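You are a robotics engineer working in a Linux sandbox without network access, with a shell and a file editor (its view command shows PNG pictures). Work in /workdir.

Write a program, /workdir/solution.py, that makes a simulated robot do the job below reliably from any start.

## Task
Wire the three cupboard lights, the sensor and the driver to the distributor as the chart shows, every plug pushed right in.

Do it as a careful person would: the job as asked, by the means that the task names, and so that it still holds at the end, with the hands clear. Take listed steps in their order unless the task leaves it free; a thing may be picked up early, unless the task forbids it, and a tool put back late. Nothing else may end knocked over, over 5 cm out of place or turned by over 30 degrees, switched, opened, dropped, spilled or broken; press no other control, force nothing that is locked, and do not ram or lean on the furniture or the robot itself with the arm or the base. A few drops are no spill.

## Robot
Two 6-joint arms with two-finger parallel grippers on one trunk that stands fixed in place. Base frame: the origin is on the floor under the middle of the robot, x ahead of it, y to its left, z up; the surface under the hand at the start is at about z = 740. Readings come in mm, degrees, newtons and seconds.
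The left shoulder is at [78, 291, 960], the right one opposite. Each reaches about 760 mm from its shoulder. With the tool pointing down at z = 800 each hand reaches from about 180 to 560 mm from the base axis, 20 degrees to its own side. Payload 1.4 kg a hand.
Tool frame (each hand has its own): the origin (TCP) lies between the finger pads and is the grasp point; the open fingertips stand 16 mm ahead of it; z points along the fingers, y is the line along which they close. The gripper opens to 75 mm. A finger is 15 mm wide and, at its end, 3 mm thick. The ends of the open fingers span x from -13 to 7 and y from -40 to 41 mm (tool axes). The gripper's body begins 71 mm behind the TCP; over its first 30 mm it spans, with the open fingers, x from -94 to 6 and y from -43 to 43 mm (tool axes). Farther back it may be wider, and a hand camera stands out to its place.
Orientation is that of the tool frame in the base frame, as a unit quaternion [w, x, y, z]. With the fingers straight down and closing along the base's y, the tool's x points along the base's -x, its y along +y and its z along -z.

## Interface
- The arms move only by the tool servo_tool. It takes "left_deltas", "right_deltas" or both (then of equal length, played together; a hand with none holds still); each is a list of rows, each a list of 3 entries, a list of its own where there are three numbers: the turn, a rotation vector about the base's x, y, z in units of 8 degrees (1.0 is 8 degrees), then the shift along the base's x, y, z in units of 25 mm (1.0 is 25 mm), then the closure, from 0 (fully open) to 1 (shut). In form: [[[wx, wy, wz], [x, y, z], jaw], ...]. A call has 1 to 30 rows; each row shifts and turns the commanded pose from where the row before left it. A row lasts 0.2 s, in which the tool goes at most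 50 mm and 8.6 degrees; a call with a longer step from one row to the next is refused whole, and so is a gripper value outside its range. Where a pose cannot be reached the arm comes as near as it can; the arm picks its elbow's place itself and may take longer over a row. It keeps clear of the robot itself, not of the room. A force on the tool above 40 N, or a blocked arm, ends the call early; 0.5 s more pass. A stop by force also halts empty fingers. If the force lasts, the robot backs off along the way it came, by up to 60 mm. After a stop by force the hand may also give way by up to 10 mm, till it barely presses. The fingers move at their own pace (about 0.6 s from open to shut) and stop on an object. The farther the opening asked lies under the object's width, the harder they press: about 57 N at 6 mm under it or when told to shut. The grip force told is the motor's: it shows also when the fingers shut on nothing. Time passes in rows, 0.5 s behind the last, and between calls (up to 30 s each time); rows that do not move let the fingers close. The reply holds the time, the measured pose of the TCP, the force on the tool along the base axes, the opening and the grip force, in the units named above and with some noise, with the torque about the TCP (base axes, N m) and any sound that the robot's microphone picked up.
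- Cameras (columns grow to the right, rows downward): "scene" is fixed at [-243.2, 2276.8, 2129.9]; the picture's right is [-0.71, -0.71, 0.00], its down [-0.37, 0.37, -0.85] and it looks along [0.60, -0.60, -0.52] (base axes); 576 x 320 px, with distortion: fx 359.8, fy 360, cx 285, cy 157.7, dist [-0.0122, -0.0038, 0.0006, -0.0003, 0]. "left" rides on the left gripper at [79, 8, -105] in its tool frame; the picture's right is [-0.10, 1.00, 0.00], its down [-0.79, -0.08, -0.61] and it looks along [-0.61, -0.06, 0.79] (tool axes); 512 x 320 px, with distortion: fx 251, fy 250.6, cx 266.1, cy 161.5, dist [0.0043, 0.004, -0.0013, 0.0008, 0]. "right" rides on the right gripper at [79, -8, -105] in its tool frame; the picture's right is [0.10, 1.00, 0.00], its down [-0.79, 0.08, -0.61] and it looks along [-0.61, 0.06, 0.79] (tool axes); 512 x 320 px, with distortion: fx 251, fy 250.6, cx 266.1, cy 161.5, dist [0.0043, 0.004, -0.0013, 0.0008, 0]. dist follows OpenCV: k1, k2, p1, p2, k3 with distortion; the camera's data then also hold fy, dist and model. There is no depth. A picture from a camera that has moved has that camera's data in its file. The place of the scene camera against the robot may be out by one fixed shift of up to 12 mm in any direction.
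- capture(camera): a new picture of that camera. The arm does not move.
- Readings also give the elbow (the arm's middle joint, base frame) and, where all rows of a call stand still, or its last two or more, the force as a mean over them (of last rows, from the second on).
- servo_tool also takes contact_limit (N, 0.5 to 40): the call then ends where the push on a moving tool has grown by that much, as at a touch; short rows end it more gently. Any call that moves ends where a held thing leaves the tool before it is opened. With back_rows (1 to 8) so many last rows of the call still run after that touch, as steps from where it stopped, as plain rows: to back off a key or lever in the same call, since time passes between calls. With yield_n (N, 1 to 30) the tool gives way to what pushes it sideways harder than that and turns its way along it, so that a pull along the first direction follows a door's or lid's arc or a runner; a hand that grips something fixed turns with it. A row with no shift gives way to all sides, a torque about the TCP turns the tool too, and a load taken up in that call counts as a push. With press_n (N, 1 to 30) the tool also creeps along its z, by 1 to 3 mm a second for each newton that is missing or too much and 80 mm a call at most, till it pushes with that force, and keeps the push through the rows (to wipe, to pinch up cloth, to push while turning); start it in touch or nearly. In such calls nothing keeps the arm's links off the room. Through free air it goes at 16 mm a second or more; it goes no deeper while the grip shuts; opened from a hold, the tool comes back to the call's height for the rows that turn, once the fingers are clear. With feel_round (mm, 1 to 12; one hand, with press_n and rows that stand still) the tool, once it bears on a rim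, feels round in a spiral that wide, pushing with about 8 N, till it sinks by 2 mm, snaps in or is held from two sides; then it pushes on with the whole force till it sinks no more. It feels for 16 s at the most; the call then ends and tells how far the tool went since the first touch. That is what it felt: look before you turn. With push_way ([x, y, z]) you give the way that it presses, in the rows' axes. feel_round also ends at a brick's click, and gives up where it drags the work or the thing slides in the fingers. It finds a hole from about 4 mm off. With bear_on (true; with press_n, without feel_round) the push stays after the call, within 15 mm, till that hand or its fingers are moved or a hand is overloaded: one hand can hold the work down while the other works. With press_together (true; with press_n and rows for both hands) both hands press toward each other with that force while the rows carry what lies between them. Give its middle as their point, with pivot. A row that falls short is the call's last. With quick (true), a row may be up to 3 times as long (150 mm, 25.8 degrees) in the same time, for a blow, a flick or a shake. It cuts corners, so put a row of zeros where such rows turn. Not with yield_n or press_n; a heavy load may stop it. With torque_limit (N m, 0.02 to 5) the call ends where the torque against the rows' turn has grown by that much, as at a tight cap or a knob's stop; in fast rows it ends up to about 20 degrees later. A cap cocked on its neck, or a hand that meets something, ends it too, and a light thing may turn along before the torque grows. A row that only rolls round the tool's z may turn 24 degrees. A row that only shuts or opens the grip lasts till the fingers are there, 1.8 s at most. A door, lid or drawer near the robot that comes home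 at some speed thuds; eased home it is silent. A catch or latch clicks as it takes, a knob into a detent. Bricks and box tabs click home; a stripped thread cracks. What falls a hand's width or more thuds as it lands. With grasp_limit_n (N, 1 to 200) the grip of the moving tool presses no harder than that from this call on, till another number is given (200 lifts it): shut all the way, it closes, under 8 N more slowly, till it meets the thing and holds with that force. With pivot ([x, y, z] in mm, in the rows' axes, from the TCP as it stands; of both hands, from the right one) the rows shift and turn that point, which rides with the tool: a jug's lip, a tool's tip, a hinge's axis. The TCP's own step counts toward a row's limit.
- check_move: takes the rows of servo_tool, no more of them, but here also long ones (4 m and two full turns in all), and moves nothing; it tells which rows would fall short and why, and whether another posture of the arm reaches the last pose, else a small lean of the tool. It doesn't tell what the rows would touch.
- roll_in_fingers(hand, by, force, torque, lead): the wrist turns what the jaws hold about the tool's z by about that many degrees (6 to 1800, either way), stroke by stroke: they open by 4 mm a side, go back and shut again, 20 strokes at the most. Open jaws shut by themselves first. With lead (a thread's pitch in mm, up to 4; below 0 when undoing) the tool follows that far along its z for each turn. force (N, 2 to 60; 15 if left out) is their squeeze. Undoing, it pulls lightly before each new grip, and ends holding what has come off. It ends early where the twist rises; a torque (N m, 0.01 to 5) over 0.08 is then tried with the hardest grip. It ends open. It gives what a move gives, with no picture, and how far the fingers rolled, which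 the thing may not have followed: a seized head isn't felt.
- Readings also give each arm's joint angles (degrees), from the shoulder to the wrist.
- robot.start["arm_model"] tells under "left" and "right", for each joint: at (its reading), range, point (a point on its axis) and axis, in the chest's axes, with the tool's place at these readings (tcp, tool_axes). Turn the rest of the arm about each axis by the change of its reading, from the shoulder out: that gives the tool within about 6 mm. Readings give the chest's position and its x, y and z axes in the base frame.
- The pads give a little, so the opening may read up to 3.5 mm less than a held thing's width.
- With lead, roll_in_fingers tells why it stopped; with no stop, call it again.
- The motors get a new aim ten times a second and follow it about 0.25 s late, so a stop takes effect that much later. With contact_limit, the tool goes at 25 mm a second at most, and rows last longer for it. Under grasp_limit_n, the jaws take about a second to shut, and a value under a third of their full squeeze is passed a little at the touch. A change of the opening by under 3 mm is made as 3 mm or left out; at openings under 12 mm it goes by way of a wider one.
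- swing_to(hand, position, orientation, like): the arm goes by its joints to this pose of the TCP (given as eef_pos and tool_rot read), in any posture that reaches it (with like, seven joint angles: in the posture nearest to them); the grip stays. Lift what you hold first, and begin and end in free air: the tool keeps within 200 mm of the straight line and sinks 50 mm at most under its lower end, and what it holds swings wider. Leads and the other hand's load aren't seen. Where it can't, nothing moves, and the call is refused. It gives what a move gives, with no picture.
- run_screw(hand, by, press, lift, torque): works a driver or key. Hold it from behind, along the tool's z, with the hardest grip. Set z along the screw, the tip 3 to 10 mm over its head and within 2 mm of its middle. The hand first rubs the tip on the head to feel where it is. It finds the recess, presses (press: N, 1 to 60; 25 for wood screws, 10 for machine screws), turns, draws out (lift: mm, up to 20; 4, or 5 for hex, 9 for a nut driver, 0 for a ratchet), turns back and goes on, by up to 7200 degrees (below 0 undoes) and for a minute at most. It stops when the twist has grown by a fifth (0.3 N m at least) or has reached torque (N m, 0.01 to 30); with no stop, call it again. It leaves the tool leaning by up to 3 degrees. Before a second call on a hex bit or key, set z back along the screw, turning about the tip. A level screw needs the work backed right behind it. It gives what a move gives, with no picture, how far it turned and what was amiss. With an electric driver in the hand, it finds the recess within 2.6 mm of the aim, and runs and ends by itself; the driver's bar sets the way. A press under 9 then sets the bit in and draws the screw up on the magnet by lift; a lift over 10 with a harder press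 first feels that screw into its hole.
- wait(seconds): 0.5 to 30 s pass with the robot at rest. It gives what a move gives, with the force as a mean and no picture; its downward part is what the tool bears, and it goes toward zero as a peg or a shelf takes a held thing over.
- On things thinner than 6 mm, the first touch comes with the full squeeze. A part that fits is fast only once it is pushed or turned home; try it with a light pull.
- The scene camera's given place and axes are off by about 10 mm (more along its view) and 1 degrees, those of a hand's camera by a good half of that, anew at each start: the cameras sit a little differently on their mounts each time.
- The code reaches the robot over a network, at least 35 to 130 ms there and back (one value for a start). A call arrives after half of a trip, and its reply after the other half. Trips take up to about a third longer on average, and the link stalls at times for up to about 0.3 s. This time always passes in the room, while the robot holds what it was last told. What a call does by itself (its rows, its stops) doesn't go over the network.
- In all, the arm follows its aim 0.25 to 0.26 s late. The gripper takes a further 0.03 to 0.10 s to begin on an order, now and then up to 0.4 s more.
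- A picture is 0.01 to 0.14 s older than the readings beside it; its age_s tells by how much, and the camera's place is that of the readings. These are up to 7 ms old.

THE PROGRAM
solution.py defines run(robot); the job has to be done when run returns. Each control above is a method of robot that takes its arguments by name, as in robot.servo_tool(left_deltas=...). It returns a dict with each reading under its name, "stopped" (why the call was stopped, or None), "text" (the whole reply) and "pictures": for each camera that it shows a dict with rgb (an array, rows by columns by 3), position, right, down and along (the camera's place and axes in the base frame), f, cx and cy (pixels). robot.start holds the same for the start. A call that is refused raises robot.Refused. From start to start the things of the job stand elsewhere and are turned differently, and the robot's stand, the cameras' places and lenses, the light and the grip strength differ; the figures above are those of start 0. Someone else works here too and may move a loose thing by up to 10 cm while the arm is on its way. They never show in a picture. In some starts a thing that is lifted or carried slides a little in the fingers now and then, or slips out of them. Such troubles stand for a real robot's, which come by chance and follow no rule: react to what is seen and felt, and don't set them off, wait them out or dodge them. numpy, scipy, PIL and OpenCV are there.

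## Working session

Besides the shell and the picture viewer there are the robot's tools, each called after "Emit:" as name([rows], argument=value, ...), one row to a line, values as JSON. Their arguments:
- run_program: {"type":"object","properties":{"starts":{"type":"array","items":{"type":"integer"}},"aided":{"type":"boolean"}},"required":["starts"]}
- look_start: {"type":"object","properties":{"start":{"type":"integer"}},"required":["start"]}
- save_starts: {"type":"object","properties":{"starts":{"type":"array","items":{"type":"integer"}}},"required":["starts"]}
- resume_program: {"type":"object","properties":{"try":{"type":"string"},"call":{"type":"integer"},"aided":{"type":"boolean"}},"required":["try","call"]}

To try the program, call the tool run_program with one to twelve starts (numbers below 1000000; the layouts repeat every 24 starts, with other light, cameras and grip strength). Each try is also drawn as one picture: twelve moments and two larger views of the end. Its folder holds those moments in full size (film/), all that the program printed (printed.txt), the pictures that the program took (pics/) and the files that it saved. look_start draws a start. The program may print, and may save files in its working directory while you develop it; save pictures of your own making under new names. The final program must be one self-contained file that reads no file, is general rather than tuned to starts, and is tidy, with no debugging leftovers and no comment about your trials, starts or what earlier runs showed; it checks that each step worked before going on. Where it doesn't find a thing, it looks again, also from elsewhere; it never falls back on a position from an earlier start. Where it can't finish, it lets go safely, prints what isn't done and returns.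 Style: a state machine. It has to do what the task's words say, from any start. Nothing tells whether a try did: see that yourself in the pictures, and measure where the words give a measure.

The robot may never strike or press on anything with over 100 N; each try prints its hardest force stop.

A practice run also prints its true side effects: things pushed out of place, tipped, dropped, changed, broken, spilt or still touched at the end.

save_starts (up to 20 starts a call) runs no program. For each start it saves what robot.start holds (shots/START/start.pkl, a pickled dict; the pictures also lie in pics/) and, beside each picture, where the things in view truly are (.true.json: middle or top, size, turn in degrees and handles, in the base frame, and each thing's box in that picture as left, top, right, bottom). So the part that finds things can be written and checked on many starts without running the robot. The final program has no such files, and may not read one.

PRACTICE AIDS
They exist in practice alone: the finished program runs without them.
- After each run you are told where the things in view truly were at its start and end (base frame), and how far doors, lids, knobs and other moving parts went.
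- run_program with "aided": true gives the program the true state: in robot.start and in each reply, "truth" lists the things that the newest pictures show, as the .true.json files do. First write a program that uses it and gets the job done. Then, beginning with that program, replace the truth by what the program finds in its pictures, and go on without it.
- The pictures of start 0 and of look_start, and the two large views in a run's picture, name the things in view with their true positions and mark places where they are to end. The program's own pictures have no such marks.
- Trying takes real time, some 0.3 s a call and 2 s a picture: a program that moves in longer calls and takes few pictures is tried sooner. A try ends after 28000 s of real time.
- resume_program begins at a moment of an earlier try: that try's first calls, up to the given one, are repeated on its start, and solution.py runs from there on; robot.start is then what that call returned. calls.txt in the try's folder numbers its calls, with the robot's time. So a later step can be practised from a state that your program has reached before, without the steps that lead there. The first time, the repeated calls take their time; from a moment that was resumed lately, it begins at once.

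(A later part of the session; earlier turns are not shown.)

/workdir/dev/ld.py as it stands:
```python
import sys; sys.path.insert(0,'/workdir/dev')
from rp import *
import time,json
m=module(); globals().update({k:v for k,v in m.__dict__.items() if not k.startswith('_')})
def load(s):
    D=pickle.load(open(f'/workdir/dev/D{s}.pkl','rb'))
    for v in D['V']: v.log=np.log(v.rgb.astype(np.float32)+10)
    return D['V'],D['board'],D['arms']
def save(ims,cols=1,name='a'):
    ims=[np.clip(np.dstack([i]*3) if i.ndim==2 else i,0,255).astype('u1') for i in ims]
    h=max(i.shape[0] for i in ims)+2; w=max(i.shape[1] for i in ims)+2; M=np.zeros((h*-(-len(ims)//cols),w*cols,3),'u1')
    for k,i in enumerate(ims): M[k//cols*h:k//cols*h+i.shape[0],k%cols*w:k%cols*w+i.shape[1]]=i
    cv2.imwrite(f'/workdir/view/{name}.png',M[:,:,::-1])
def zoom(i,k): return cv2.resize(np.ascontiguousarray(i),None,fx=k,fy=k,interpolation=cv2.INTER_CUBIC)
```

```bash
cd /workdir && cat dev/ih5.py && cat dev/lr.py && cat dev/hooks.py && ALL=1 python3 dev/pu.py 025 | cut -c1-170 | tail -130
```

```text
"""ih5.py RUN.. : in-hand pairs with the fitted outline; samples() for tuning"""
exec(open('/workdir/dev/lr.py').read())
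def samples(names):
    for n in names:
        R=Run(n)
        for i,l in enumerate(R.log):
            if '] plan ' in l: colour=l.split('] plan ')[1].split()[0]
            if '] in hand' in l:
                k=int(l[1:].split()[0]); x=np.array(list(map(float,l.split('|')[1].split())))
                ks=sorted(j for j in R.D['views'] if j<=k)[-2:]; V=[R.view(j) for j in ks]
                after=[]
                for t in R.log[i+1:]:
                    if '== ' in t and 'INSERT' not in t: break
                    after.append(t)
                yield R,k,colour,V,Grip(V[0].arm,x[:3],x[3:].reshape(3,3),BODY_HOLDS[0]),after
def held(v,g,colour):
    axes=v.tool@g.tool.T; return Plug(colour,v.tcp-axes@g.tcp,axes)
def crop(v,p0,img,k,draw=()):
    u,w=map(int,v.project(p0.place(-3.0))); off=(u-20,w-30)
    im=np.ascontiguousarray(zoom(img[w-30:w+32,u-20:u+20].astype('f4'),k).clip(0,255).astype('u1'))
    for q,col in draw:
        for x,z in ((13,6.5),(-13,6.5),(-13,-6.5)):
            for ys in ((-10,-7),(7,10)):
                a=(np.column_stack(v.project(q.place(np.array([x,x]),np.array(ys),z)))-off+.5)*k-.5; cv2.line(im,np.int32(a[0]*8),np.int32(a[1]*8),col,1,cv2.LINE_AA,3)
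    return np.ascontiguousarray(im[::-1,::-1])
if __name__=='__main__':
    out=[]; K=float(os.environ.get('K',4)); pick=os.environ.get('C')
    for R,k,colour,V,g,after in samples(sys.argv[1:]):
        if pick and colour not in pick and str(k) not in pick.split(','): continue
        pitch,rise=sit_in_hand(V,R.board,g,colour); p0=held(V[0],g,colour); p1=held(V[0],g.tipped(pitch,rise),colour)
        paint=np.min([shade_of(v,R.board,colour) for v in V],0)
        ims=[crop(V[0],p0,255*(v.rgb/255)**.6,K,[(p1,(255,255,0))]) for v in V]+[crop(V[0],p0,np.dstack([paint*200+30]*3),K,[(p1,(255,255,0))])]
        cv2.putText(ims[0],f"{R.name[-3:]} {k}",(2,12),0,.4,(255,255,0)); cv2.putText(ims[2],f"{pitch:.0f} {rise:.1f} {'ok' if any('snap' in t for t in after) else 'X'}",(2,12),0,.4,(0,255,255))
        out.append(np.hstack(ims))
    a=int(os.environ.get('A',0)); save(out[a:a+int(os.environ.get('M',20))],int(1500//out[0].shape[1]),'b')
"""lr: R=Run(name): .board .arms .view(call) .groups() of consecutive scans"""
exec(open('/workdir/dev/ld.py').read())
import re
class Run:
    def __init__(s,name):
        s.d='/workdir/runs/'+name; s.name=name; s.start,s.calls=m._history(s.d); s.D=pickle.load(open(s.d+'/views.pkl','rb')); s.board=Board(*s.D['board'])
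        s.arms=[Arm(s.start,h) for h in HANDS]
        for a in s.arms: a.__dict__.update(s.D['arms'][a.hand]); a.model=m._long(a.model)
        s.log=open(s.d+'/log.txt').read().splitlines()
    def view(s,k):
        v=View.__new__(View); v.__dict__.update(s.D['views'][k]); v.arm=s.arms[HANDS.index(v.hand)]; v._open=None
        v.rgb=cv2.imread(s.calls[k-1][2]['pictures'][v.hand]['file'])[:,:,::-1].copy(); v.log=np.log(v.rgb.astype(np.float32)+10); return v
    def states(s,name):
        """lists of capture calls within each visit of that state"""
        marks=[(int(l[1:].split()[0]),l.split('== ')[1].strip()) for l in s.log if '] == ' in l]+[(10**6,'')]
        return [g for (a,n),(b,_) in zip(marks,marks[1:]) if n==name and (g:=[k for k in s.D['views'] if a<k<=b])]
def outline(im,v,p,colour,k=1,off=(0,0)):
    pts=np.column_stack(v.project(p.place(*BODY.T))); pts=(pts-off+.5)*k-.5
    for i,j in itertools.combinations(range(8),2):
        if (BODY[i]!=BODY[j]).sum()==1 and (BODY[i,2]>0 or BODY[j,2]>0): cv2.line(im,np.int32(pts[i]*8),np.int32(pts[j]*8),colour,1,cv2.LINE_AA,3)
    a=(np.column_stack(v.project(p.place(np.array([13,13+PIN[p.colour]]))))-off+.5)*k-.5; cv2.line(im,np.int32(a[0]*8),np.int32(a[1]*8),colour,1,cv2.LINE_AA,3)
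# ---- development hooks ----
import pickle as _pk, time as _tm, traceback as _tb, glob as _gl, os as _os
_LOG = []; _CALLS = []; _T = [0.0]; _T0 = [0.0]; _LIMIT = 1800; _RESUME_AS = None
def note(*a):
    _LOG.append(f"[{len(_CALLS)} {_T[0]:.0f}s] " + " ".join(str(x) for x in a))
    if a[0] == "==" and _JOB and _JOB[0].wiring: _SNAPS.append((len(_CALLS), a[1], _freeze(_JOB[0])))
import io as _io
_SNAPS = []
def _long(m): return m if len(m) > 15 else vec(m[:14], 0, 0, m[14], 0, 0)
def _freeze(job):
    class P(_pk.Pickler):
        def persistent_id(s, o):
            if isinstance(o, type) and globals().get(o.__name__) is o: return ("class", o.__name__)
            if isinstance(o, View): return ("view", o.call, o.arm.hand)
            if isinstance(o, Arm): return ("arm", o.hand)
            if isinstance(o, Scan): return ("scan", [(v.call, v.arm.hand) for v in o.views])
            if isinstance(o, Hold): return ("hold", o.along)
            if o is job.rig: return ("rig",)
    f = _io.BytesIO(); P(f).dump(job.__dict__)
    return dict(job=f.getvalue(), arms={a.hand: _pk.dumps({k: x for k, x in a.__dict__.items() if k != "chain"}) for a in job.arms}, parked=[a.hand for a in job.rig.parked], board=(job.board.origin, job.board.heading))
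def _thaw(rec, folder, n, name=None):
    """the job as it was at the beginning of a state in an earlier try"""
    n, name, snap = next(x for x in _pk.load(open(f"{folder}/snaps.pkl", "rb")) if x[0] == n and name in (None, x[1]))
    job = Job(rec); arms = {a.hand: a for a in job.arms}; first = {v.arm.hand: v for v in job.views}
    for h, a in arms.items(): a.__dict__.update(_pk.loads(snap["arms"][h])); a.model = _long(a.model)
    job.rig.parked = {arms[h] for h in snap["parked"]}; old = _pk.load(open(f"{folder}/views.pkl", "rb"))["views"]
    _CALLS[:] = rec._old[:n]; _T[0] = _T0[0] = [c[2]["t"] for c in _CALLS if not isinstance(c[2], str) and "t" in c[2]][-1]
    for k in old:
        if k <= n:
            v = _VIEWS[k] = View.__new__(View); v.__dict__.update(old[k]); v.arm = arms[v.__dict__.pop("hand")]; v.rgb = v.log = v._open = None
    def view(k, hand):
        if not k: return first[hand]
        v = _VIEWS[k]; v.rgb = cv2.imread(_CALLS[k - 1][2]["pictures"][hand]["file"])[:, :, ::-1].copy(); v.log = np.log(v.rgb.astype(np.float32) + 10); return v
    holds = {h.along: h for g in globals().values() for h in (g if type(g) is tuple else [g]) if isinstance(h, Hold)}
    class U(_pk.Unpickler):
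        def persistent_load(s, p):
            return {"class": lambda: globals()[p[1]], "view": lambda: view(*p[1:]), "arm": lambda: arms[p[1]], "rig": lambda: job.rig, "hold": lambda: holds[p[1]],
                    "scan": lambda: Scan([view(*k) for k in p[1]], Board(*snap["board"]))}[p[0]]()
    job.__dict__.update(U(_io.BytesIO(snap["job"])).load())
    for end in job.wiring.ends: end.__dict__ = {**End(end.colour).__dict__, **end.__dict__}
    return job, name
def _history(folder):
    """start and calls of an earlier try, each picture with the name of its file"""
    start, calls = _pk.load(open(f"{folder}/calls.pkl", "rb"))
    files = sorted([f for f in _gl.glob(f"{folder}/pics/*.png") if not _os.path.basename(f).startswith("000_")], key=lambda f: int(_os.path.basename(f).split("_")[0]))
    own = [p for c in calls if not isinstance(c[2], str) for p in c[2]["pictures"].values() if "file" not in p]
    for p, f in zip(own, files[len(files) - len(own):]):
        p["file"] = f
    return start, calls
class _End(BaseException):
    pass
class _Rec:
    def __init__(s, r, resume=None):
        s._r = r; s._old = []
        s.Refused = r.Refused if r else type("Refused", (Exception,), {})
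        if resume:
            s.start, s._old = _history(resume[0]); s._old = s._old[:resume[1]]
        else:
            s.start = r.start
    def __getattr__(s, n):
        def f(**k):
            if len(_CALLS) < len(s._old):
                name, kw, c = s._old[len(_CALLS)]
                if name != n or set(kw) != set(k):
                    note("DIVERGED", name, list(kw), n, list(k)); print(_LOG[-1]); raise _End()
                _CALLS.append((name, kw, c))
                if isinstance(c, str): raise s.Refused(c)
                _T0[0] = c.get("t", _T0[0])
                r = dict(c); r["pictures"] = {h: dict(p, rgb=cv2.imread(p["file"])[:, :, ::-1].copy()) for h, p in c["pictures"].items()}
            elif s._r is None or _T[0] > _T0[0] + _LIMIT:
                raise _End()
            else:
                try:
                    r = getattr(s._r, n)(**k)
                except s._r.Refused as e:
                    _CALLS.append((n, k, str(e))); raise
                c = dict(r); c["pictures"] = {h: {a: b for a, b in p.items() if a != "rgb"} for h, p in r.get("pictures", {}).items()}
                _CALLS.append((n, k, c))
            _T[0] = r.get("t", _T[0])
            if r.get("stopped"): note("  stopped:", r["stopped"][:110])
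            return r
        return f
_VIEWS = {}; _JOB = []
_vi = View.__init__
def _view_init(self, *a):
    _vi(self, *a); self.call = len(_CALLS); _VIEWS[len(_CALLS)] = self
    for k in [k for k in _VIEWS if 0 < k < len(_CALLS) - 40 and _VIEWS[k].rgb is not None and _JOB and _JOB[0].wiring and _VIEWS[k] not in _JOB[0].views and not (_JOB[0].table and _VIEWS[k] in _JOB[0].table.views)]:
        _VIEWS[k].rgb = _VIEWS[k].log = _VIEWS[k]._open = None
View.__init__ = _view_init
_ji = Job.__init__
def _job_init(self, *a):
    _JOB.append(self); _ji(self, *a)
Job.__init__ = _job_init
def _dump_views(path):
    job = _JOB[0]
    _pk.dump(dict(board=job.board and (job.board.origin, job.board.heading), arms={a.hand: dict(model=a.model, eye=a.eye, hand_margin=a.hand_margin) for a in job.arms},
                  views={k: dict({n: x for n, x in v.__dict__.items() if n not in ("rgb", "log", "_open", "arm")}, hand=v.arm.hand) for k, v in _VIEWS.items() if k}), open(path, "wb"))
_run = run
def run(robot):
    np.set_printoptions(precision=2, suppress=True, linewidth=220)
    global _RESUME
    def apart(r):
        c = _pk.load(open(f"{r[0]}/calls.pkl", "rb"))[1][r[1] - 1][2]
        d = robot.start
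        if "t" in c: return sum(norm(vec(c[h + "_eef_pos"]) - d[h + "_eef_pos"]) for h in HANDS) if "t" in d else 1e9
        return min([norm(vec(p["position"]) - d["pictures"][h]["position"]) for h, p in c["pictures"].items() if h in d.get("pictures", {})] + [1e9])
    _RESUME = min(_RESUME, key=apart) if _RESUME and robot.start.get("t", 1) > 0 else None
    rec = _Rec(robot, _RESUME)
    try:
        if _RESUME:
            job, name = _thaw(rec, *_RESUME); job.run(State[_RESUME_AS or name])
        else:
            _run(rec)
    except _End:
        note("TIME LIMIT"); print("dev time limit")
    except Exception:
        note(_tb.format_exc()); print(_tb.format_exc()[-600:])
    note("cpu", _tm.process_time()); _dump_views("views.pkl"); _pk.dump(_SNAPS, open("snaps.pkl", "wb"))
    _pk.dump((dict(rec.start), _CALLS), open("calls.pkl", "wb")); open("log.txt", "w").write("\n".join(_LOG) + "\n")
100 white 48.0 right @130 p0.0 r0.25 f0.54/0.95 g11.5 [0.0,0.8](0.0,0) 0:5.2,1,-2 4:4.2,-0,-3 7:3.4,-1,-2 10:1.9,-2,-2 13:0.7,-2,-2 16:-0.1,-2,-2 16:-0.9,-2,-2 19:-3.8,-2
100 white -16.0 right @183 p-3.0 r-0.75 f0.53/0.95 g11.5 [0.0,0.8](0.0,0) 0:8.4,-0,-1 4:6.0,-0,-2 7:5.5,-1,-2 10:1.2,-2,-1 SNAP
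100 white -48.0 left @266 p1.0 r1.0 f0.42/1.1 g11.9 [0.0,0.8](0.0,0) 0:6.7,-1,0 4:5.2,0,-0 7:4.9,1,0 10:3.3,2,0 13:-1.4,2,0 SNAP
100 white -223.0 right @312 p-4.0 r1.5 f0.42/0.78 g11.9 [0.0,0.8](0.0,0) 0:9.0,-0,-2 4:7.2,-1,-2 7:6.5,-1,-1 10:5.2,-1,-1 13:0.6,-1,-0 SNAP
100 white 213.0 left @542 p-21.0 r7.0 f0.15/0.53 g12.2 [0.0,0.8](0.0,0) 0:8.5,0,-4 4:8.0,1,-5 7:8.2,0,-5 10:8.6,1,-4 13:8.4,1,-5 16:7.0,1,-7 
100 white 213.0 left @568 p-17.0 r6.25 f0.17/0.59 g11.9 [0.0,3.8](0.0,0) 0:8.7,-1,-3 4:8.6,-1,-7 
100 white 213.0 left @590 p-20.0 r5.75 f0.18/0.61 g11.9 [0.0,1.5](6.0,0) 0:7.3,0,-3 4:7.5,1,-5 7:7.5,0,-4 10:5.3,1,-6 13:4.4,1,-7 
100 white 213.0 left @615 p-5.0 r0.5 f0.15/0.48 g11.9 [2.2,2.5](0.0,0) 0:8.9,-1,-1 4:8.6,0,-4 7:8.8,-0,-4 10:9.1,-0,-4 13:8.9,-0,-4 16:9.0,-0,-4 16:8.9,-0,-4 19:8.8,-0,-4
100 white 213.0 left @673 p-2.0 r2.0 f0.47/0.99 g11.9 [-2.2,2.5](0.0,0) 0:10.5,2,-3 4:9.0,3,-3 7:8.0,3,-2 10:6.8,3,-2 13:2.7,3,-1 SNAP
100 white 297.0 left @719 p-1.0 r1.0 f0.5/1.04 g12.2 [0.0,0.8](0.0,0) 0:9.0,1,-1 4:7.3,-1,-1 7:7.2,-0,-0 10:5.9,1,0 13:4.8,0,-0 16:0.6,0,-0 SNAP
100 black 80.0 left @768 p-7.0 r2.5 f0.72/1.48 g12.2 [0.0,0.8](0.0,0) 0:12.9,1,-3 4:12.4,1,-3 7:12.0,1,-2 10:8.5,2,0 13:5.8,2,1 16:0.5,2,2 SNAP
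100 black 139.0 left @822 p-22.0 r4.5 f0.57/1.55 g11.9 [0.0,0.8](0.0,0) 0:14.3,0,-6 4:14.6,1,-6 
100 black 139.0 left @839 p-6.0 r1.0 f0.61/1.35 g11.5 [0.0,3.8](0.0,0) 0:13.4,1,-4 4:12.4,0,-5 7:12.1,1,-4 10:9.5,2,-3 13:6.7,2,-2 16:2.3,2,-1 SNAP
100 red -80.0 right @891 p-4.0 r-1.5 f0.81/1.81 g11.5 [0.0,0.8](0.0,0) 0:6.9,0,-3 4:4.9,-0,-3 7:4.8,-1,-2 10:0.2,-1,-2 SNAP
101 white 48.0 left @145 p-3.0 r0.75 f0.49/1.0 g11.8 [0.0,0.8](0.0,0) 0:11.7,0,-1 4:10.0,-0,-1 7:10.1,-0,-1 10:6.2,-0,-0 SNAP
101 white -16.0 left @195 p0.0 r0.5 f0.49/1.08 g12.2 [0.0,0.8](0.0,0) 0:8.2,-0,-1 4:6.2,-0,-2 7:5.9,-0,-2 10:0.8,0,-1 SNAP
101 white -48.0 left @245 p-1.0 r1.5 f0.47/0.98 g12.0 [0.0,0.8](0.0,0) 0:9.5,0,0 4:7.4,0,-1 7:6.2,-0,-0 10:2.4,0,-0 SNAP
101 white -223.0 right @339 p-2.0 r0.5 f0.39/0.75 g12.0 [0.0,0.8](0.0,0) 0:9.6,-0,-2 4:7.6,-1,-2 7:7.2,-0,-2 10:5.9,-1,-1 13:1.5,-1,-1 SNAP
101 white 213.0 left @416 p-3.0 r1.5 f0.41/1.0 g12.2 [0.0,0.8](0.0,0) 0:10.5,-0,-1 4:8.9,0,-1 7:8.7,0,-1 10:6.8,0,0 13:3.0,0,0 SNAP
101 white 297.0 left @463 p-3.0 r1.0 f0.44/0.87 g12.0 [0.0,0.8](0.0,0) 0:9.9,0,-1 4:8.0,1,-1 7:7.9,-0,-1 10:3.9,1,-0 SNAP
101 black 80.0 left @515 p-8.0 r1.0 f0.58/1.22 g12.0 [0.0,0.8](0.0,0) 0:12.3,0,-3 4:11.9,-0,-4 7:11.9,-0,-3 10:8.8,-0,0 13:2.0,-0,2 SNAP
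101 black 139.0 left @561 p-7.0 r2.5 f0.55/1.1 g12.0 [0.0,0.8](0.0,0) 0:15.2,0,-2 4:14.4,1,-4 7:14.8,0,-4 10:13.5,-0,-3 13:11.8,0,-3 16:5.9,-0,-1 16:0.1,-0,-0 SNAP
101 red -80.0 right @611 p-5.0 r-0.5 f0.97/1.97 g12.0 [0.0,0.8](0.0,0) 0:9.3,-0,-3 4:6.8,-0,-3 7:6.2,-1,-3 10:2.6,-1,-2 SNAP
103 white 48.0 left @290 p0.0 r0.75 f0.42/1.03 g11.9 [0.0,0.8](0.0,0) 0:10.8,1,-1 4:9.3,1,-1 7:8.6,3,-0 10:7.4,4,0 13:3.3,4,1 SNAP
103 white -16.0 left @338 p1.0 r4.0 f0.46/1.08 g12.2 [0.0,0.8](0.0,0) 0:9.6,1,-0 4:7.5,2,-0 7:7.4,4,0 10:5.6,5,0 13:1.7,5,0 SNAP
103 white -48.0 right @389 p-3.0 r2.75 f0.42/0.93 g11.9 [0.0,0.8](0.0,0) 0:9.3,-0,-1 4:7.3,-0,-1 7:7.2,-1,-1 10:3.6,-1,0 SNAP
103 white -223.0 right @486 p-3.0 r1.25 f0.36/0.78 g11.9 [0.0,0.8](0.0,0) 0:7.7,-0,-1 4:5.1,-1,-1 7:5.0,-0,-1 10:1.0,-1,0 SNAP
103 white 213.0 left @566 p-1.0 r-1.5 f0.44/0.92 g11.9 [0.0,0.8](0.0,0) 0:9.6,0,-1 4:7.6,1,-1 7:7.5,1,-1 10:6.6,1,-0 13:2.3,1,0 SNAP
103 white 297.0 left @616 p-1.0 r1.0 f0.43/0.87 g12.2 [0.0,0.8](0.0,0) 0:9.4,1,-2 4:7.6,0,-2 7:6.7,0,-1 10:3.1,2,-1 SNAP
103 black 80.0 left @661 p-7.0 r2.25 f0.67/1.39 g11.9 [0.0,0.8](0.0,0) 0:13.3,1,-3 4:12.4,2,-3 7:12.2,3,-3 10:9.9,4,-1 13:2.5,4,2 SNAP
103 black 139.0 left @707 p-9.0 r2.0 f0.65/1.34 g12.2 [0.0,0.8](0.0,0) 0:13.5,1,-3 4:12.7,2,-3 7:13.1,2,-3 10:10.8,3,-0 13:4.1,3,2 SNAP
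103 red -80.0 right @753 p-5.0 r1.25 f0.91/1.9 g11.9 [0.0,0.8](0.0,0) 0:9.2,-0,-1 4:7.5,-0,-1 7:7.6,-1,-1 10:6.1,-1,0 13:2.2,-1,0 SNAP
105 white 48.0 left @142 p-1.0 r0.75 f0.55/1.09 g11.9 [0.0,0.8](0.0,0) 0:8.6,-0,-1 4:6.7,0,-1 7:6.2,1,-1 10:4.5,2,-0 13:0.5,2,-0 SNAP
105 white -16.0 left @190 p-3.0 r1.75 f0.55/1.16 g12.2 [0.0,0.8](0.0,0) 0:8.3,-0,-1 4:6.4,1,-1 7:5.9,2,-1 10:4.0,2,-1 13:0.1,3,-1 SNAP
105 white -48.0 left @238 p0.0 r0.25 f0.5/1.16 g11.9 [0.0,0.8](0.0,0) 0:7.7,0,-1 4:5.7,1,-1 7:5.4,2,-1 10:-0.1,3,-1 SNAP
105 white -223.0 right @331 p0.0 r1.25 f0.43/0.86 g12.2 [0.0,0.8](0.0,0) 0:9.0,0,-2 4:6.4,0,-3 7:6.2,0,-2 10:1.3,-0,-2 SNAP
105 white 213.0 left @405 p-2.0 r-1.5 f0.43/0.96 g11.9 [0.0,0.8](0.0,0) 0:9.8,-0,-0 4:8.3,1,-0 7:8.2,1,0 10:6.9,1,0 13:2.6,1,0 SNAP
105 white 297.0 left @453 p1.0 r-0.25 f0.45/0.99 g11.9 [0.0,0.8](0.0,0) 0:6.3,0,-3 4:3.5,-1,-3 7:3.2,-1,-3 10:-1.9,-0,-2 SNAP
105 black 80.0 left @501 p-7.0 r0.5 f0.75/1.44 g11.9 [0.0,0.8](0.0,0) 0:12.1,0,-3 4:11.8,0,-4 7:11.6,1,-3 10:9.0,2,-1 13:2.0,2,1 SNAP
105 black 139.0 left @550 p-7.0 r1.5 f0.57/1.21 g11.9 [0.0,0.8](0.0,0) 0:14.1,0,-4 4:13.7,1,-4 7:13.5,2,-3 10:12.8,2,-3 13:9.9,2,-0 16:2.8,2,2 SNAP
105 red -80.0 right @595 p-5.0 r0.25 f0.94/1.94 g11.9 [0.0,0.8](0.0,0) 0:9.9,-0,-2 4:8.6,-0,-2 7:8.6,-0,-2 10:6.9,-0,-1 13:3.3,-0,-1 SNAP
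107 white 48.0 right @147 p-8.0 r2.75 f0.31/0.55 g11.8 [0.0,0.8](0.0,0) 0:9.7,-1,-2 4:8.2,-1,-2 7:8.0,-1,-2 10:7.0,-1,-2 13:5.9,-1,-1 16:2.6,-1,0 16:1.1,-1,1 SNAP
107 white -16.0 right @252 p-4.0 r2.25 f0.5/0.96 g11.8 [0.0,0.8](0.0,0) 0:9.8,-0,-1 4:8.4,-0,-1 7:8.3,-0,-1 10:7.4,-1,-1 13:4.2,-1,-0 SNAP
107 white -48.0 right @332 p-5.0 r1.5 f0.46/0.91 g11.8 [0.0,0.8](0.0,0) 0:6.8,-1,-1 4:6.9,-1,-1 7:7.1,-1,-1 10:5.0,-1,0 13:1.5,-1,1 SNAP
107 white -223.0 right @460 p1.0 r-5.0 f0.03/0.99 g12.2 [0.0,0.8](0.0,0) 0:9.6,-2,-3 4:7.0,-1,-3 7:6.3,0,-3 10:4.7,0,-3 13:0.8,0,-3 SNAP
109 white 48.0 right @138 p-3.0 r0.0 f0.23/0.61 g12.0 [0.0,0.8](0.0,0) 0:11.4,-1,0 4:10.0,-1,-0 7:8.8,-1,0 10:7.5,-1,0 13:5.7,-2,-1 16:2.7,-1,0 SNAP
109 white -16.0 left @186 p0.0 r0.75 f0.54/1.13 g12.0 [0.0,0.8](0.0,0) 0:7.8,1,-1 4:7.2,-0,-2 7:6.8,-0,-1 10:5.1,-0,-1 13:4.3,-0,-2 16:-0.2,-0,-1 SNAP
109 white -48.0 left @241 p0.0 r-0.25 f0.43/1.08 g12.0 [0.0,0.8](0.0,0) 0:7.0,-0,-1 4:5.4,-0,-2 7:4.5,0,-2 10:-0.2,-0,-2 SNAP
109 white -223.0 right @329 p-2.0 r1.0 f0.38/0.75 g12.0 [0.0,0.8](0.0,0) 0:8.7,-1,-3 4:6.5,-1,-3 7:6.6,0,-3 10:1.9,0,-2 SNAP
109 white 213.0 left @419 p3.0 r-1.75 f0.21/0.57 g11.8 [0.0,0.8](0.0,0) 0:8.8,-0,-1 4:6.7,-0,-2 7:5.8,0,-1 10:4.3,0,-1 13:-0.1,0,-2 SNAP
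109 white 297.0 left @470 p-2.0 r-1.75 f0.41/0.91 g11.8 [0.0,0.8](0.0,0) 0:9.4,1,-1 4:7.7,2,-2 7:7.2,1,-2 10:5.7,1,-1 13:1.6,1,-1 SNAP
109 black 80.0 left @517 p-7.0 r0.5 f0.64/1.25 g12.0 [0.0,0.8](0.0,0) 0:12.0,0,-4 4:11.9,-0,-5 7:11.9,-0,-4 10:8.6,-0,-1 13:1.6,-0,1 SNAP
109 black 139.0 left @563 p-7.0 r0.0 f0.65/1.37 g12.0 [0.0,0.8](0.0,0) 0:11.0,0,-5 4:10.2,1,-5 7:10.0,0,-5 10:7.5,-0,-2 13:0.4,-0,-0 SNAP
109 red -80.0 right @609 p-8.0 r1.0 f0.86/1.85 g12.0 [0.0,0.8](0.0,0) 0:8.4,-0,-3 4:7.4,0,-3 7:7.1,0,-3 10:5.9,-0,-3 13:5.1,-1,-3 16:3.4,-0,-2 16:3.1,-0,-2 19:2.3,-0,-2 2
109 red -80.0 right @609 p-8.0 r1.0 f0.86/1.85 g12.0 RESEAT 0:7.7,0,-0 4:8.2,0,-1 7:8.3,0,-0 10:8.1,-0,-0 13:8.1,-0,-0 16:7.9,-0,-0 16:7.8,-0,-1 19:7.7,-0,-1 22:7.3,-0,-2
109 red -80.0 right @609 p-8.0 r1.0 f0.86/1.85 g12.0 RESEAT 0:-2.5,-0,0 4:-2.1,0,0 7:-1.8,-0,1 10:-1.9,-1,1 13:-2.2,-1,1 16:-2.1,-1,1 16:-2.4,-1,1 19:-2.3,-1,1 22:-2.7,-1
110 white 48.0 left @153 p-1.0 r0.75 f0.43/0.98 g12.2 [0.0,0.8](0.0,0) 0:8.4,1,-2 4:7.1,1,-2 7:6.6,2,-2 10:5.0,3,-1 13:0.2,3,-1 SNAP
110 white -16.0 left @201 p1.0 r-0.25 f0.55/1.13 g12.0 [0.0,0.8](0.0,0) 0:8.7,0,-1 4:6.3,1,-1 7:6.2,2,-1 10:4.0,3,-0 13:0.3,4,-0 SNAP
110 white -48.0 left @255 p5.0 r-1.25 f0.22/0.62 g12.2 [0.0,0.8](0.0,0) 0:5.5,-2,-0 4:3.8,-0,-0 7:3.6,1,-1 10:2.5,2,-0 !40N 13:-5.9,-4,-1 
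110 white -48.0 left @311 p-2.0 r1.0 f0.53/1.1 g12.0 [0.0,3.8](0.0,0) 0:9.7,1,-3 4:7.1,1,-3 7:6.7,3,-3 10:1.9,4,-3 SNAP
110 white -223.0 right @391 p14.0 r-0.75 f0.39/1.24 g12.0 [0.0,0.8](0.0,0) 0:12.3,1,-3 4:12.2,-1,-7 
110 white -223.0 right @414 p11.0 r-1.0 f0.35/1.22 g12.0 [0.0,3.8](0.0,0) 0:11.3,-1,-0 4:10.0,-1,-1 7:10.1,-1,-1 10:9.8,-0,-0 13:9.1,-1,-1 16:8.5,-0,-1 16:8.3,-0,-1 !blk 
110 white -223.0 right @414 p11.0 r-1.0 f0.35/1.22 g12.0 RESEAT 0:7.2,-1,0 4:6.7,-1,-0 7:6.8,-0,0 10:2.6,-0,0 SNAP
110 white 213.0 left @542 p-1.0 r-1.5 f0.42/0.9 g11.8 [0.0,0.8](0.0,0) 0:7.6,1,-1 4:5.3,1,-1 7:5.3,1,-0 10:0.9,1,0 SNAP
110 white 297.0 left @591 p2.0 r-1.5 f0.46/0.93 g12.0 [0.0,0.8](0.0,0) 0:6.2,2,-2 4:4.8,2,-2 7:4.5,3,-1 10:3.3,1,-1 13:2.5,1,-1 16:-0.1,2,-1 16:-2.0,1,-2 SNAP
110 black 80.0 left @646 p-7.0 r0.0 f0.65/1.36 g11.8 [0.0,0.8](0.0,0) 0:13.6,1,-3 4:13.0,2,-3 7:12.9,2,-3 10:9.9,3,-1 13:7.2,3,1 16:1.9,3,2 SNAP
110 black 139.0 left @692 p-3.0 r-0.5 f0.61/1.17 g12.0 [0.0,0.8](0.0,0) 0:10.8,2,-3 4:6.4,2,-3 7:6.4,2,-2 10:2.0,3,-1 SNAP
110 red -80.0 right @741 p-8.0 r1.0 f0.89/1.89 g12.2 [0.0,0.8](0.0,0) 0:10.9,-0,-1 4:9.6,0,-2 7:9.6,0,-2 10:8.6,0,-1 13:5.6,0,-1 16:3.5,0,-0 SNAP
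110 red -80.0 right @741 p-8.0 r1.0 f0.89/1.89 g12.2 RESEAT 0:7.4,1,0 4:7.5,2,-0 7:7.5,3,0 10:7.6,4,1 13:7.5,4,0 16:7.2,4,0 16:6.8,4,-0 19:6.1,4,1 22:5.2,4,0 
110 red -80.0 right @741 p-8.0 r1.0 f0.89/1.89 g12.2 RESEAT 0:8.1,1,0 4:8.2,1,0 7:8.1,2,1 10:8.1,4,1 13:5.5,4,2 16:5.0,4,2 16:4.9,4,2 19:4.8,4,2 22:4.6,4,3 
110 red -80.0 right @838 p1.0 r-0.25 f0.56/1.32 g11.7 [0.0,3.8](0.0,0) 0:11.9,1,-2 4:10.0,2,-2 7:9.8,3,-2 10:4.8,4,-2 SNAP
111 white 48.0 left @137 p1.0 r-1.75 f0.55/1.18 g12.0 [0.0,0.8](0.0,0) 0:5.5,0,-2 4:4.3,1,-2 7:4.2,1,-1 10:2.1,2,-1 13:0.7,2,-1 16:-1.8,3,-1 16:-3.2,2,-1 SNAP
111 white -16.0 left @188 p-2.0 r1.25 f0.5/1.14 g12.0 [0.0,0.8](0.0,0) 0:8.5,0,-1 4:7.0,1,-1 7:6.7,2,-1 10:5.0,3,-0 13:3.8,3,-0 16:0.2,3,-0 SNAP
111 white -48.0 left @241 p0.0 r0.75 f0.48/1.08 g12.0 [0.0,0.8](0.0,0) 0:7.4,-0,-1 4:6.1,1,-1 7:5.6,1,-1 10:4.0,3,-1 13:2.8,3,-0 16:2.3,3,-0 16:-1.6,3,-0 SNAP
111 white -223.0 right @338 p4.0 r1.5 f0.16/0.47 g12.0 [0.0,0.8](0.0,0) 0:10.7,1,-1 4:9.1,-0,-2 7:8.1,-1,-2 10:7.4,-0,-2 13:6.3,-0,-2 16:5.8,0,-2 16:5.0,-0,-2 !blk 19:5.4
111 white -223.0 right @338 p4.0 r1.5 f0.16/0.47 g12.0 RESEAT 0:6.2,1,-0 4:6.4,1,0 7:6.5,0,1 10:6.4,-0,1 13:6.0,-1,1 16:4.0,-1,1 SNAP
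111 white 213.0 left @455 p-1.0 r-0.25 f0.49/1.06 g12.2 [0.0,0.8](0.0,0) 0:7.7,1,-2 4:5.8,1,-1 7:5.7,1,-1 10:4.6,1,-1 13:3.5,1,-1 16:-0.0,1,-1 SNAP
111 white 297.0 left @500 p-1.0 r0.25 f0.46/0.98 g12.0 [0.0,0.8](0.0,0) 0:7.4,1,-3 4:5.6,1,-2 7:5.6,-0,-2 10:0.5,1,-1 SNAP
111 black 80.0 left @550 p-5.0 r-0.75 f0.6/1.24 g12.0 [0.0,0.8](0.0,0) 0:11.5,1,-4 4:10.6,1,-4 7:10.3,2,-3 10:7.2,2,-2 13:4.9,2,-0 16:0.1,2,1 SNAP
111 black 139.0 left @596 p-6.0 r1.0 f0.61/1.29 g12.0 [0.0,0.8](0.0,0) 0:11.3,1,-4 4:10.3,1,-4 7:10.3,1,-3 10:7.4,2,-1 13:5.0,2,-1 16:0.3,2,0 SNAP
111 red -80.0 right @645 p-9.0 r0.75 f0.8/1.8 g12.0 [0.0,0.8](0.0,0) 0:12.2,0,-2 4:11.0,-0,-3 7:11.1,-0,-2 10:10.2,-1,-2 13:9.1,-1,-2 16:4.7,-1,0 SNAP
111 red -80.0 right @645 p-9.0 r0.75 f0.8/1.8 g12.0 RESEAT 0:5.9,1,0 4:6.0,2,-0 7:6.1,2,0 10:6.2,3,1 13:5.9,3,1 16:5.8,3,0 16:5.8,3,0 19:5.5,3,0 22:5.3,3,-0 
111 red -80.0 right @645 p-9.0 r0.75 f0.8/1.8 g12.0 RESEAT 0:1.7,0,-0 4:1.5,1,-0 7:1.7,2,0 10:1.4,3,1 13:0.5,3,1 16:0.2,3,1 16:0.3,3,1 19:0.3,3,1 22:0.1,3,1 
111 red -80.0 right @741 p3.0 r-1.0 f0.46/1.13 g12.0 [0.0,3.8](0.0,0) 0:8.3,1,-3 4:6.7,1,-4 7:6.1,1,-4 10:4.9,2,-3 13:3.5,2,-3 16:-0.4,2,-3 SNAP
112 white 48.0 left @155 p-1.0 r0.75 f0.45/0.94 g12.0 [0.0,0.8](0.0,0) 0:8.8,0,1 4:7.2,-0,1 7:6.8,0,1 10:4.8,1,1 13:1.3,1,1 SNAP
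112 white -16.0 right @210 p-3.0 r0.75 f0.5/1.1 g11.7 [0.0,0.8](0.0,0) 0:11.0,-0,-1 4:9.2,-0,-1 7:9.2,-0,-1 10:5.5,-0,0 SNAP
112 white -48.0 left @294 p2.0 r0.0 f0.43/1.05 g12.0 [0.0,0.8](0.0,0) 0:5.8,0,-1 4:3.6,0,-1 7:3.2,1,-1 10:-1.9,1,-1 SNAP
112 white -223.0 right @358 p-1.0 r1.75 f0.3/0.62 g12.0 [0.0,0.8](0.0,0) 0:9.6,-1,-1 4:7.8,-1,-1 7:7.6,-0,-1 10:6.2,-0,-1 13:5.3,-0,-1 16:0.8,-0,-0 SNAP
112 white 213.0 left @441 p-2.0 r-0.75 f0.46/0.8 g12.0 [0.0,0.8](0.0,0) 0:8.2,0,-2 4:6.4,-0,-2 7:5.7,-0,-2 10:4.2,0,-1 13:-0.1,1,-1 SNAP
112 white 297.0 left @491 p2.0 r-0.25 f0.31/0.59 g12.2 [0.0,0.8](0.0,0) 0:7.3,1,1 4:5.7,2,0 7:5.4,2,0 10:4.2,1,1 13:3.4,2,1 16:2.7,2,1 16:-0.8,1,0 SNAP
112 black 80.0 left @544 p-7.0 r3.25 f0.55/0.98 g11.7 [0.0,0.8](0.0,0) 0:17.4,1,-5 4:17.6,1,-7 
112 black 80.0 left @561 p-1.0 r4.5 f0.61/1.12 g11.7 [0.0,3.8](0.0,0) 0:17.4,1,-4 4:17.4,1,-6 7:17.5,1,-6 10:17.2,1,-6 
112 black 80.0 left @581 p-4.0 r5.0 f0.51/1.02 g11.7 [0.0,1.5](6.0,0) 0:18.1,1,-6 
112 black 80.0 left @596 p-24.0 r7.25 f0.64/1.3 g11.7 [2.2,2.5](-4.0,0) 0:19.2,1,-14 
112 black 80.0 left @736 p-10.0 r2.5 f0.62/1.07 g12.0 [-2.2,2.5](0.0,0) 0:14.8,0,-4 4:14.8,1,-10 
112 black 80.0 left @755 p-7.0 r2.0 f0.62/1.07 g12.0 [0.0,1.5](-6.0,0) 0:12.3,1,-4 4:7.5,1,-4 7:6.4,1,-4 10:5.1,1,-4 13:0.9,1,-3 SNAP
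112 black 139.0 left @810 p-6.0 r3.0 f0.69/1.34 g12.2 [0.0,0.8](0.0,0) 0:13.3,1,-3 4:12.8,1,-3 7:12.8,1,-3 10:9.3,1,-0 13:3.4,1,1 SNAP
112 red -80.0 left @859 p-6.0 r1.25 f0.91/1.89 g12.0 [0.0,0.8](0.0,0) 0:10.0,0,-2 4:8.5,1,-2 7:8.3,1,-2 10:6.7,2,-2 13:5.9,2,-2 16:5.1,2,-2 16:1.2,2,-0 SNAP
112 red -80.0 left @859 p-6.0 r1.25 f0.91/1.89 g12.0 RESEAT 0:5.2,1,0 4:5.5,0,-0 7:5.6,1,0 10:5.8,1,1 13:5.6,1,1 16:5.3,1,2 16:5.2,1,2 19:4.9,2,2 22:4.0,2,1 
112 red -80.0 left @929 p2.0 r2.5 f0.41/0.62 g12.2 [0.0,3.8](0.0,0) 0:10.8,1,-3 4:9.1,1,-3 7:9.1,1,-3 10:7.5,1,-3 13:4.0,1,-2 SNAP
113 white 48.0 left @142 p-2.0 r2.75 f0.48/0.95 g12.2 [0.0,0.8](0.0,0) 0:9.4,1,-0 4:8.1,1,-1 7:7.9,1,-0 10:6.4,1,0 13:5.4,1,0 16:0.6,1,1 SNAP
113 white -16.0 left @192 p-2.0 r3.0 f0.48/0.99 g11.8 [0.0,0.8](0.0,0) 0:10.1,1,-1 4:8.5,1,-1 7:8.6,1,-1 10:7.1,2,-0 13:6.3,2,-1 16:3.9,2,0 16:1.3,1,1 SNAP
113 white -48.0 left @255 p0.0 r2.75 f0.4/0.86 g11.8 [0.0,0.8](0.0,0) 0:10.8,2,1 4:9.8,1,0 7:9.0,1,0 10:7.4,2,0 13:3.2,1,1 SNAP
113 white -223.0 left @340 p-4.0 r4.0 f0.35/0.94 g12.2 [0.0,0.8](0.0,-24) 0:15.9,1,-3 4:13.7,-1,-7 
113 white -223.0 left @357 p-11.0 r4.75 f0.07/1.13 g11.8 [0.0,3.8](0.0,-12) 0:17.7,-4,-7 
113 white -223.0 left @379 p-5.0 r1.5 f0.19/0.66 g11.8 [0.0,1.5](6.0,-12) 0:9.5,1,6 4:9.3,1,5 7:9.1,2,5 10:8.6,3,5 13:8.1,2,5 16:8.0,1,4 16:7.6,0,3 19:5.7,-1,-3 22:-3.2,-
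113 white -223.0 left @409 p1.0 r4.5 f0.15/0.49 g12.2 [2.2,2.5](0.0,-24) 0:2.3,0,1 4:-5.2,1,4 
113 white -223.0 right @465 p5.0 r2.0 f0.44/0.8 g12.2 [-2.2,2.5](0.0,0) 0:6.5,1,-4 4:4.3,0,-4 7:4.5,1,-4 10:2.9,1,-3 13:1.8,1,-3 16:-2.2,1,-3 SNAP
113 white 213.0 left @545 p-1.0 r1.5 f0.44/0.93 g11.8 [0.0,0.8](0.0,0) 0:9.1,1,0 4:6.7,1,-0 7:4.7,0,0 10:3.2,0,1 SNAP
113 white 297.0 left @629 p-1.0 r1.75 f0.44/0.87 g12.2 [0.0,0.8](0.0,0) 0:9.5,2,-1 4:8.2,3,-1 7:7.4,1,-0 10:6.2,1,-0 13:1.7,1,0 SNAP
113 black 80.0 left @712 p-5.0 r0.75 f0.68/1.35 g11.8 [0.0,0.8](0.0,0) 0:15.5,-1,-10 
113 black 80.0 left @730 p-6.0 r1.0 f0.69/1.41 g11.8 [0.0,3.8](0.0,0) 0:12.2,0,-5 4:11.7,0,-5 7:11.8,0,-5 10:9.0,0,-3 13:3.5,0,-1 16:0.1,0,-2 SNAP
99 white 48.0 left @168 p-3.0 r2.25 f0.47/0.97 g12.1 [0.0,0.8](0.0,0) 0:12.0,1,-0 4:11.3,1,-1 7:10.9,1,-0 10:9.6,1,-0 13:8.7,1,-0 16:3.7,1,2 SNAP
99 white -16.0 left @216 p0.0 r2.0 f0.53/1.07 g12.0 [0.0,0.8](0.0,0) 0:10.4,1,0 4:8.6,1,-0 7:8.1,1,0 10:3.5,1,0 SNAP
99 white -48.0 left @262 p0.0 r1.75 f0.48/1.11 g12.0 [0.0,0.8](0.0,0) 0:10.4,0,-0 4:8.5,0,-1 7:8.1,0,-1 10:3.3,1,-0 SNAP
99 white -223.0 right @356 p0.0 r1.5 f0.25/0.51 g12.1 [0.0,0.8](0.0,0) 0:8.6,-1,-1 4:6.5,-1,-1 7:5.9,-1,-1 10:2.4,-1,-1 13:0.4,-1,-1 SNAP
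99 white 213.0 left @437 p-3.0 r1.25 f0.42/0.72 g12.0 [0.0,0.8](0.0,0) 0:9.5,-0,0 4:8.1,1,0 7:7.7,-0,0 10:6.3,-0,1 13:1.8,-0,1 SNAP
99 white 297.0 left @488 p-2.0 r1.75 f0.42/0.91 g12.1 [0.0,0.8](0.0,0) 0:9.0,2,-2 4:7.4,1,-2 7:7.0,2,-1 10:2.9,2,-0 SNAP
99 black 80.0 left @536 p-9.0 r2.25 f0.61/1.4 g12.0 [0.0,0.8](0.0,0) 0:14.4,1,-2 4:14.1,1,-3 7:14.6,1,-3 10:10.9,1,-0 13:7.1,1,1 16:1.6,1,1 SNAP
99 black 139.0 left @586 p-7.0 r1.5 f0.6/1.31 g11.7 [0.0,0.8](0.0,0) 0:14.4,1,-2 4:13.9,2,-3 7:14.0,1,-2 10:10.8,1,1 13:3.8,1,2 SNAP
99 red -80.0 right @631 p-6.0 r1.0 f0.85/1.83 g12.0 [0.0,0.8](0.0,0) 0:10.0,-1,-2 4:7.8,0,-2 7:7.6,-0,-2 10:3.2,-1,-0 SNAP
[(('black', 1, False), 4), (('black', 1, True), 16), (('black', 2, False), 1), (('black', 2, True), 3), (('black', 3, False), 2), (('red', 1, True), 9), (('red', 3, False
[(10, 28), (13, 36), (16, 29), (19, 1), (22, 1)]
```

```bash
cd /workdir && C=542,568,590,615,822,338,357,379,409,255,544,561,581,596,391,414 K=4 M=18 python3 dev/ih5.py 025_start100 025_start110 025_start111 025_start112 025_start113
```

```text
(no output)
```

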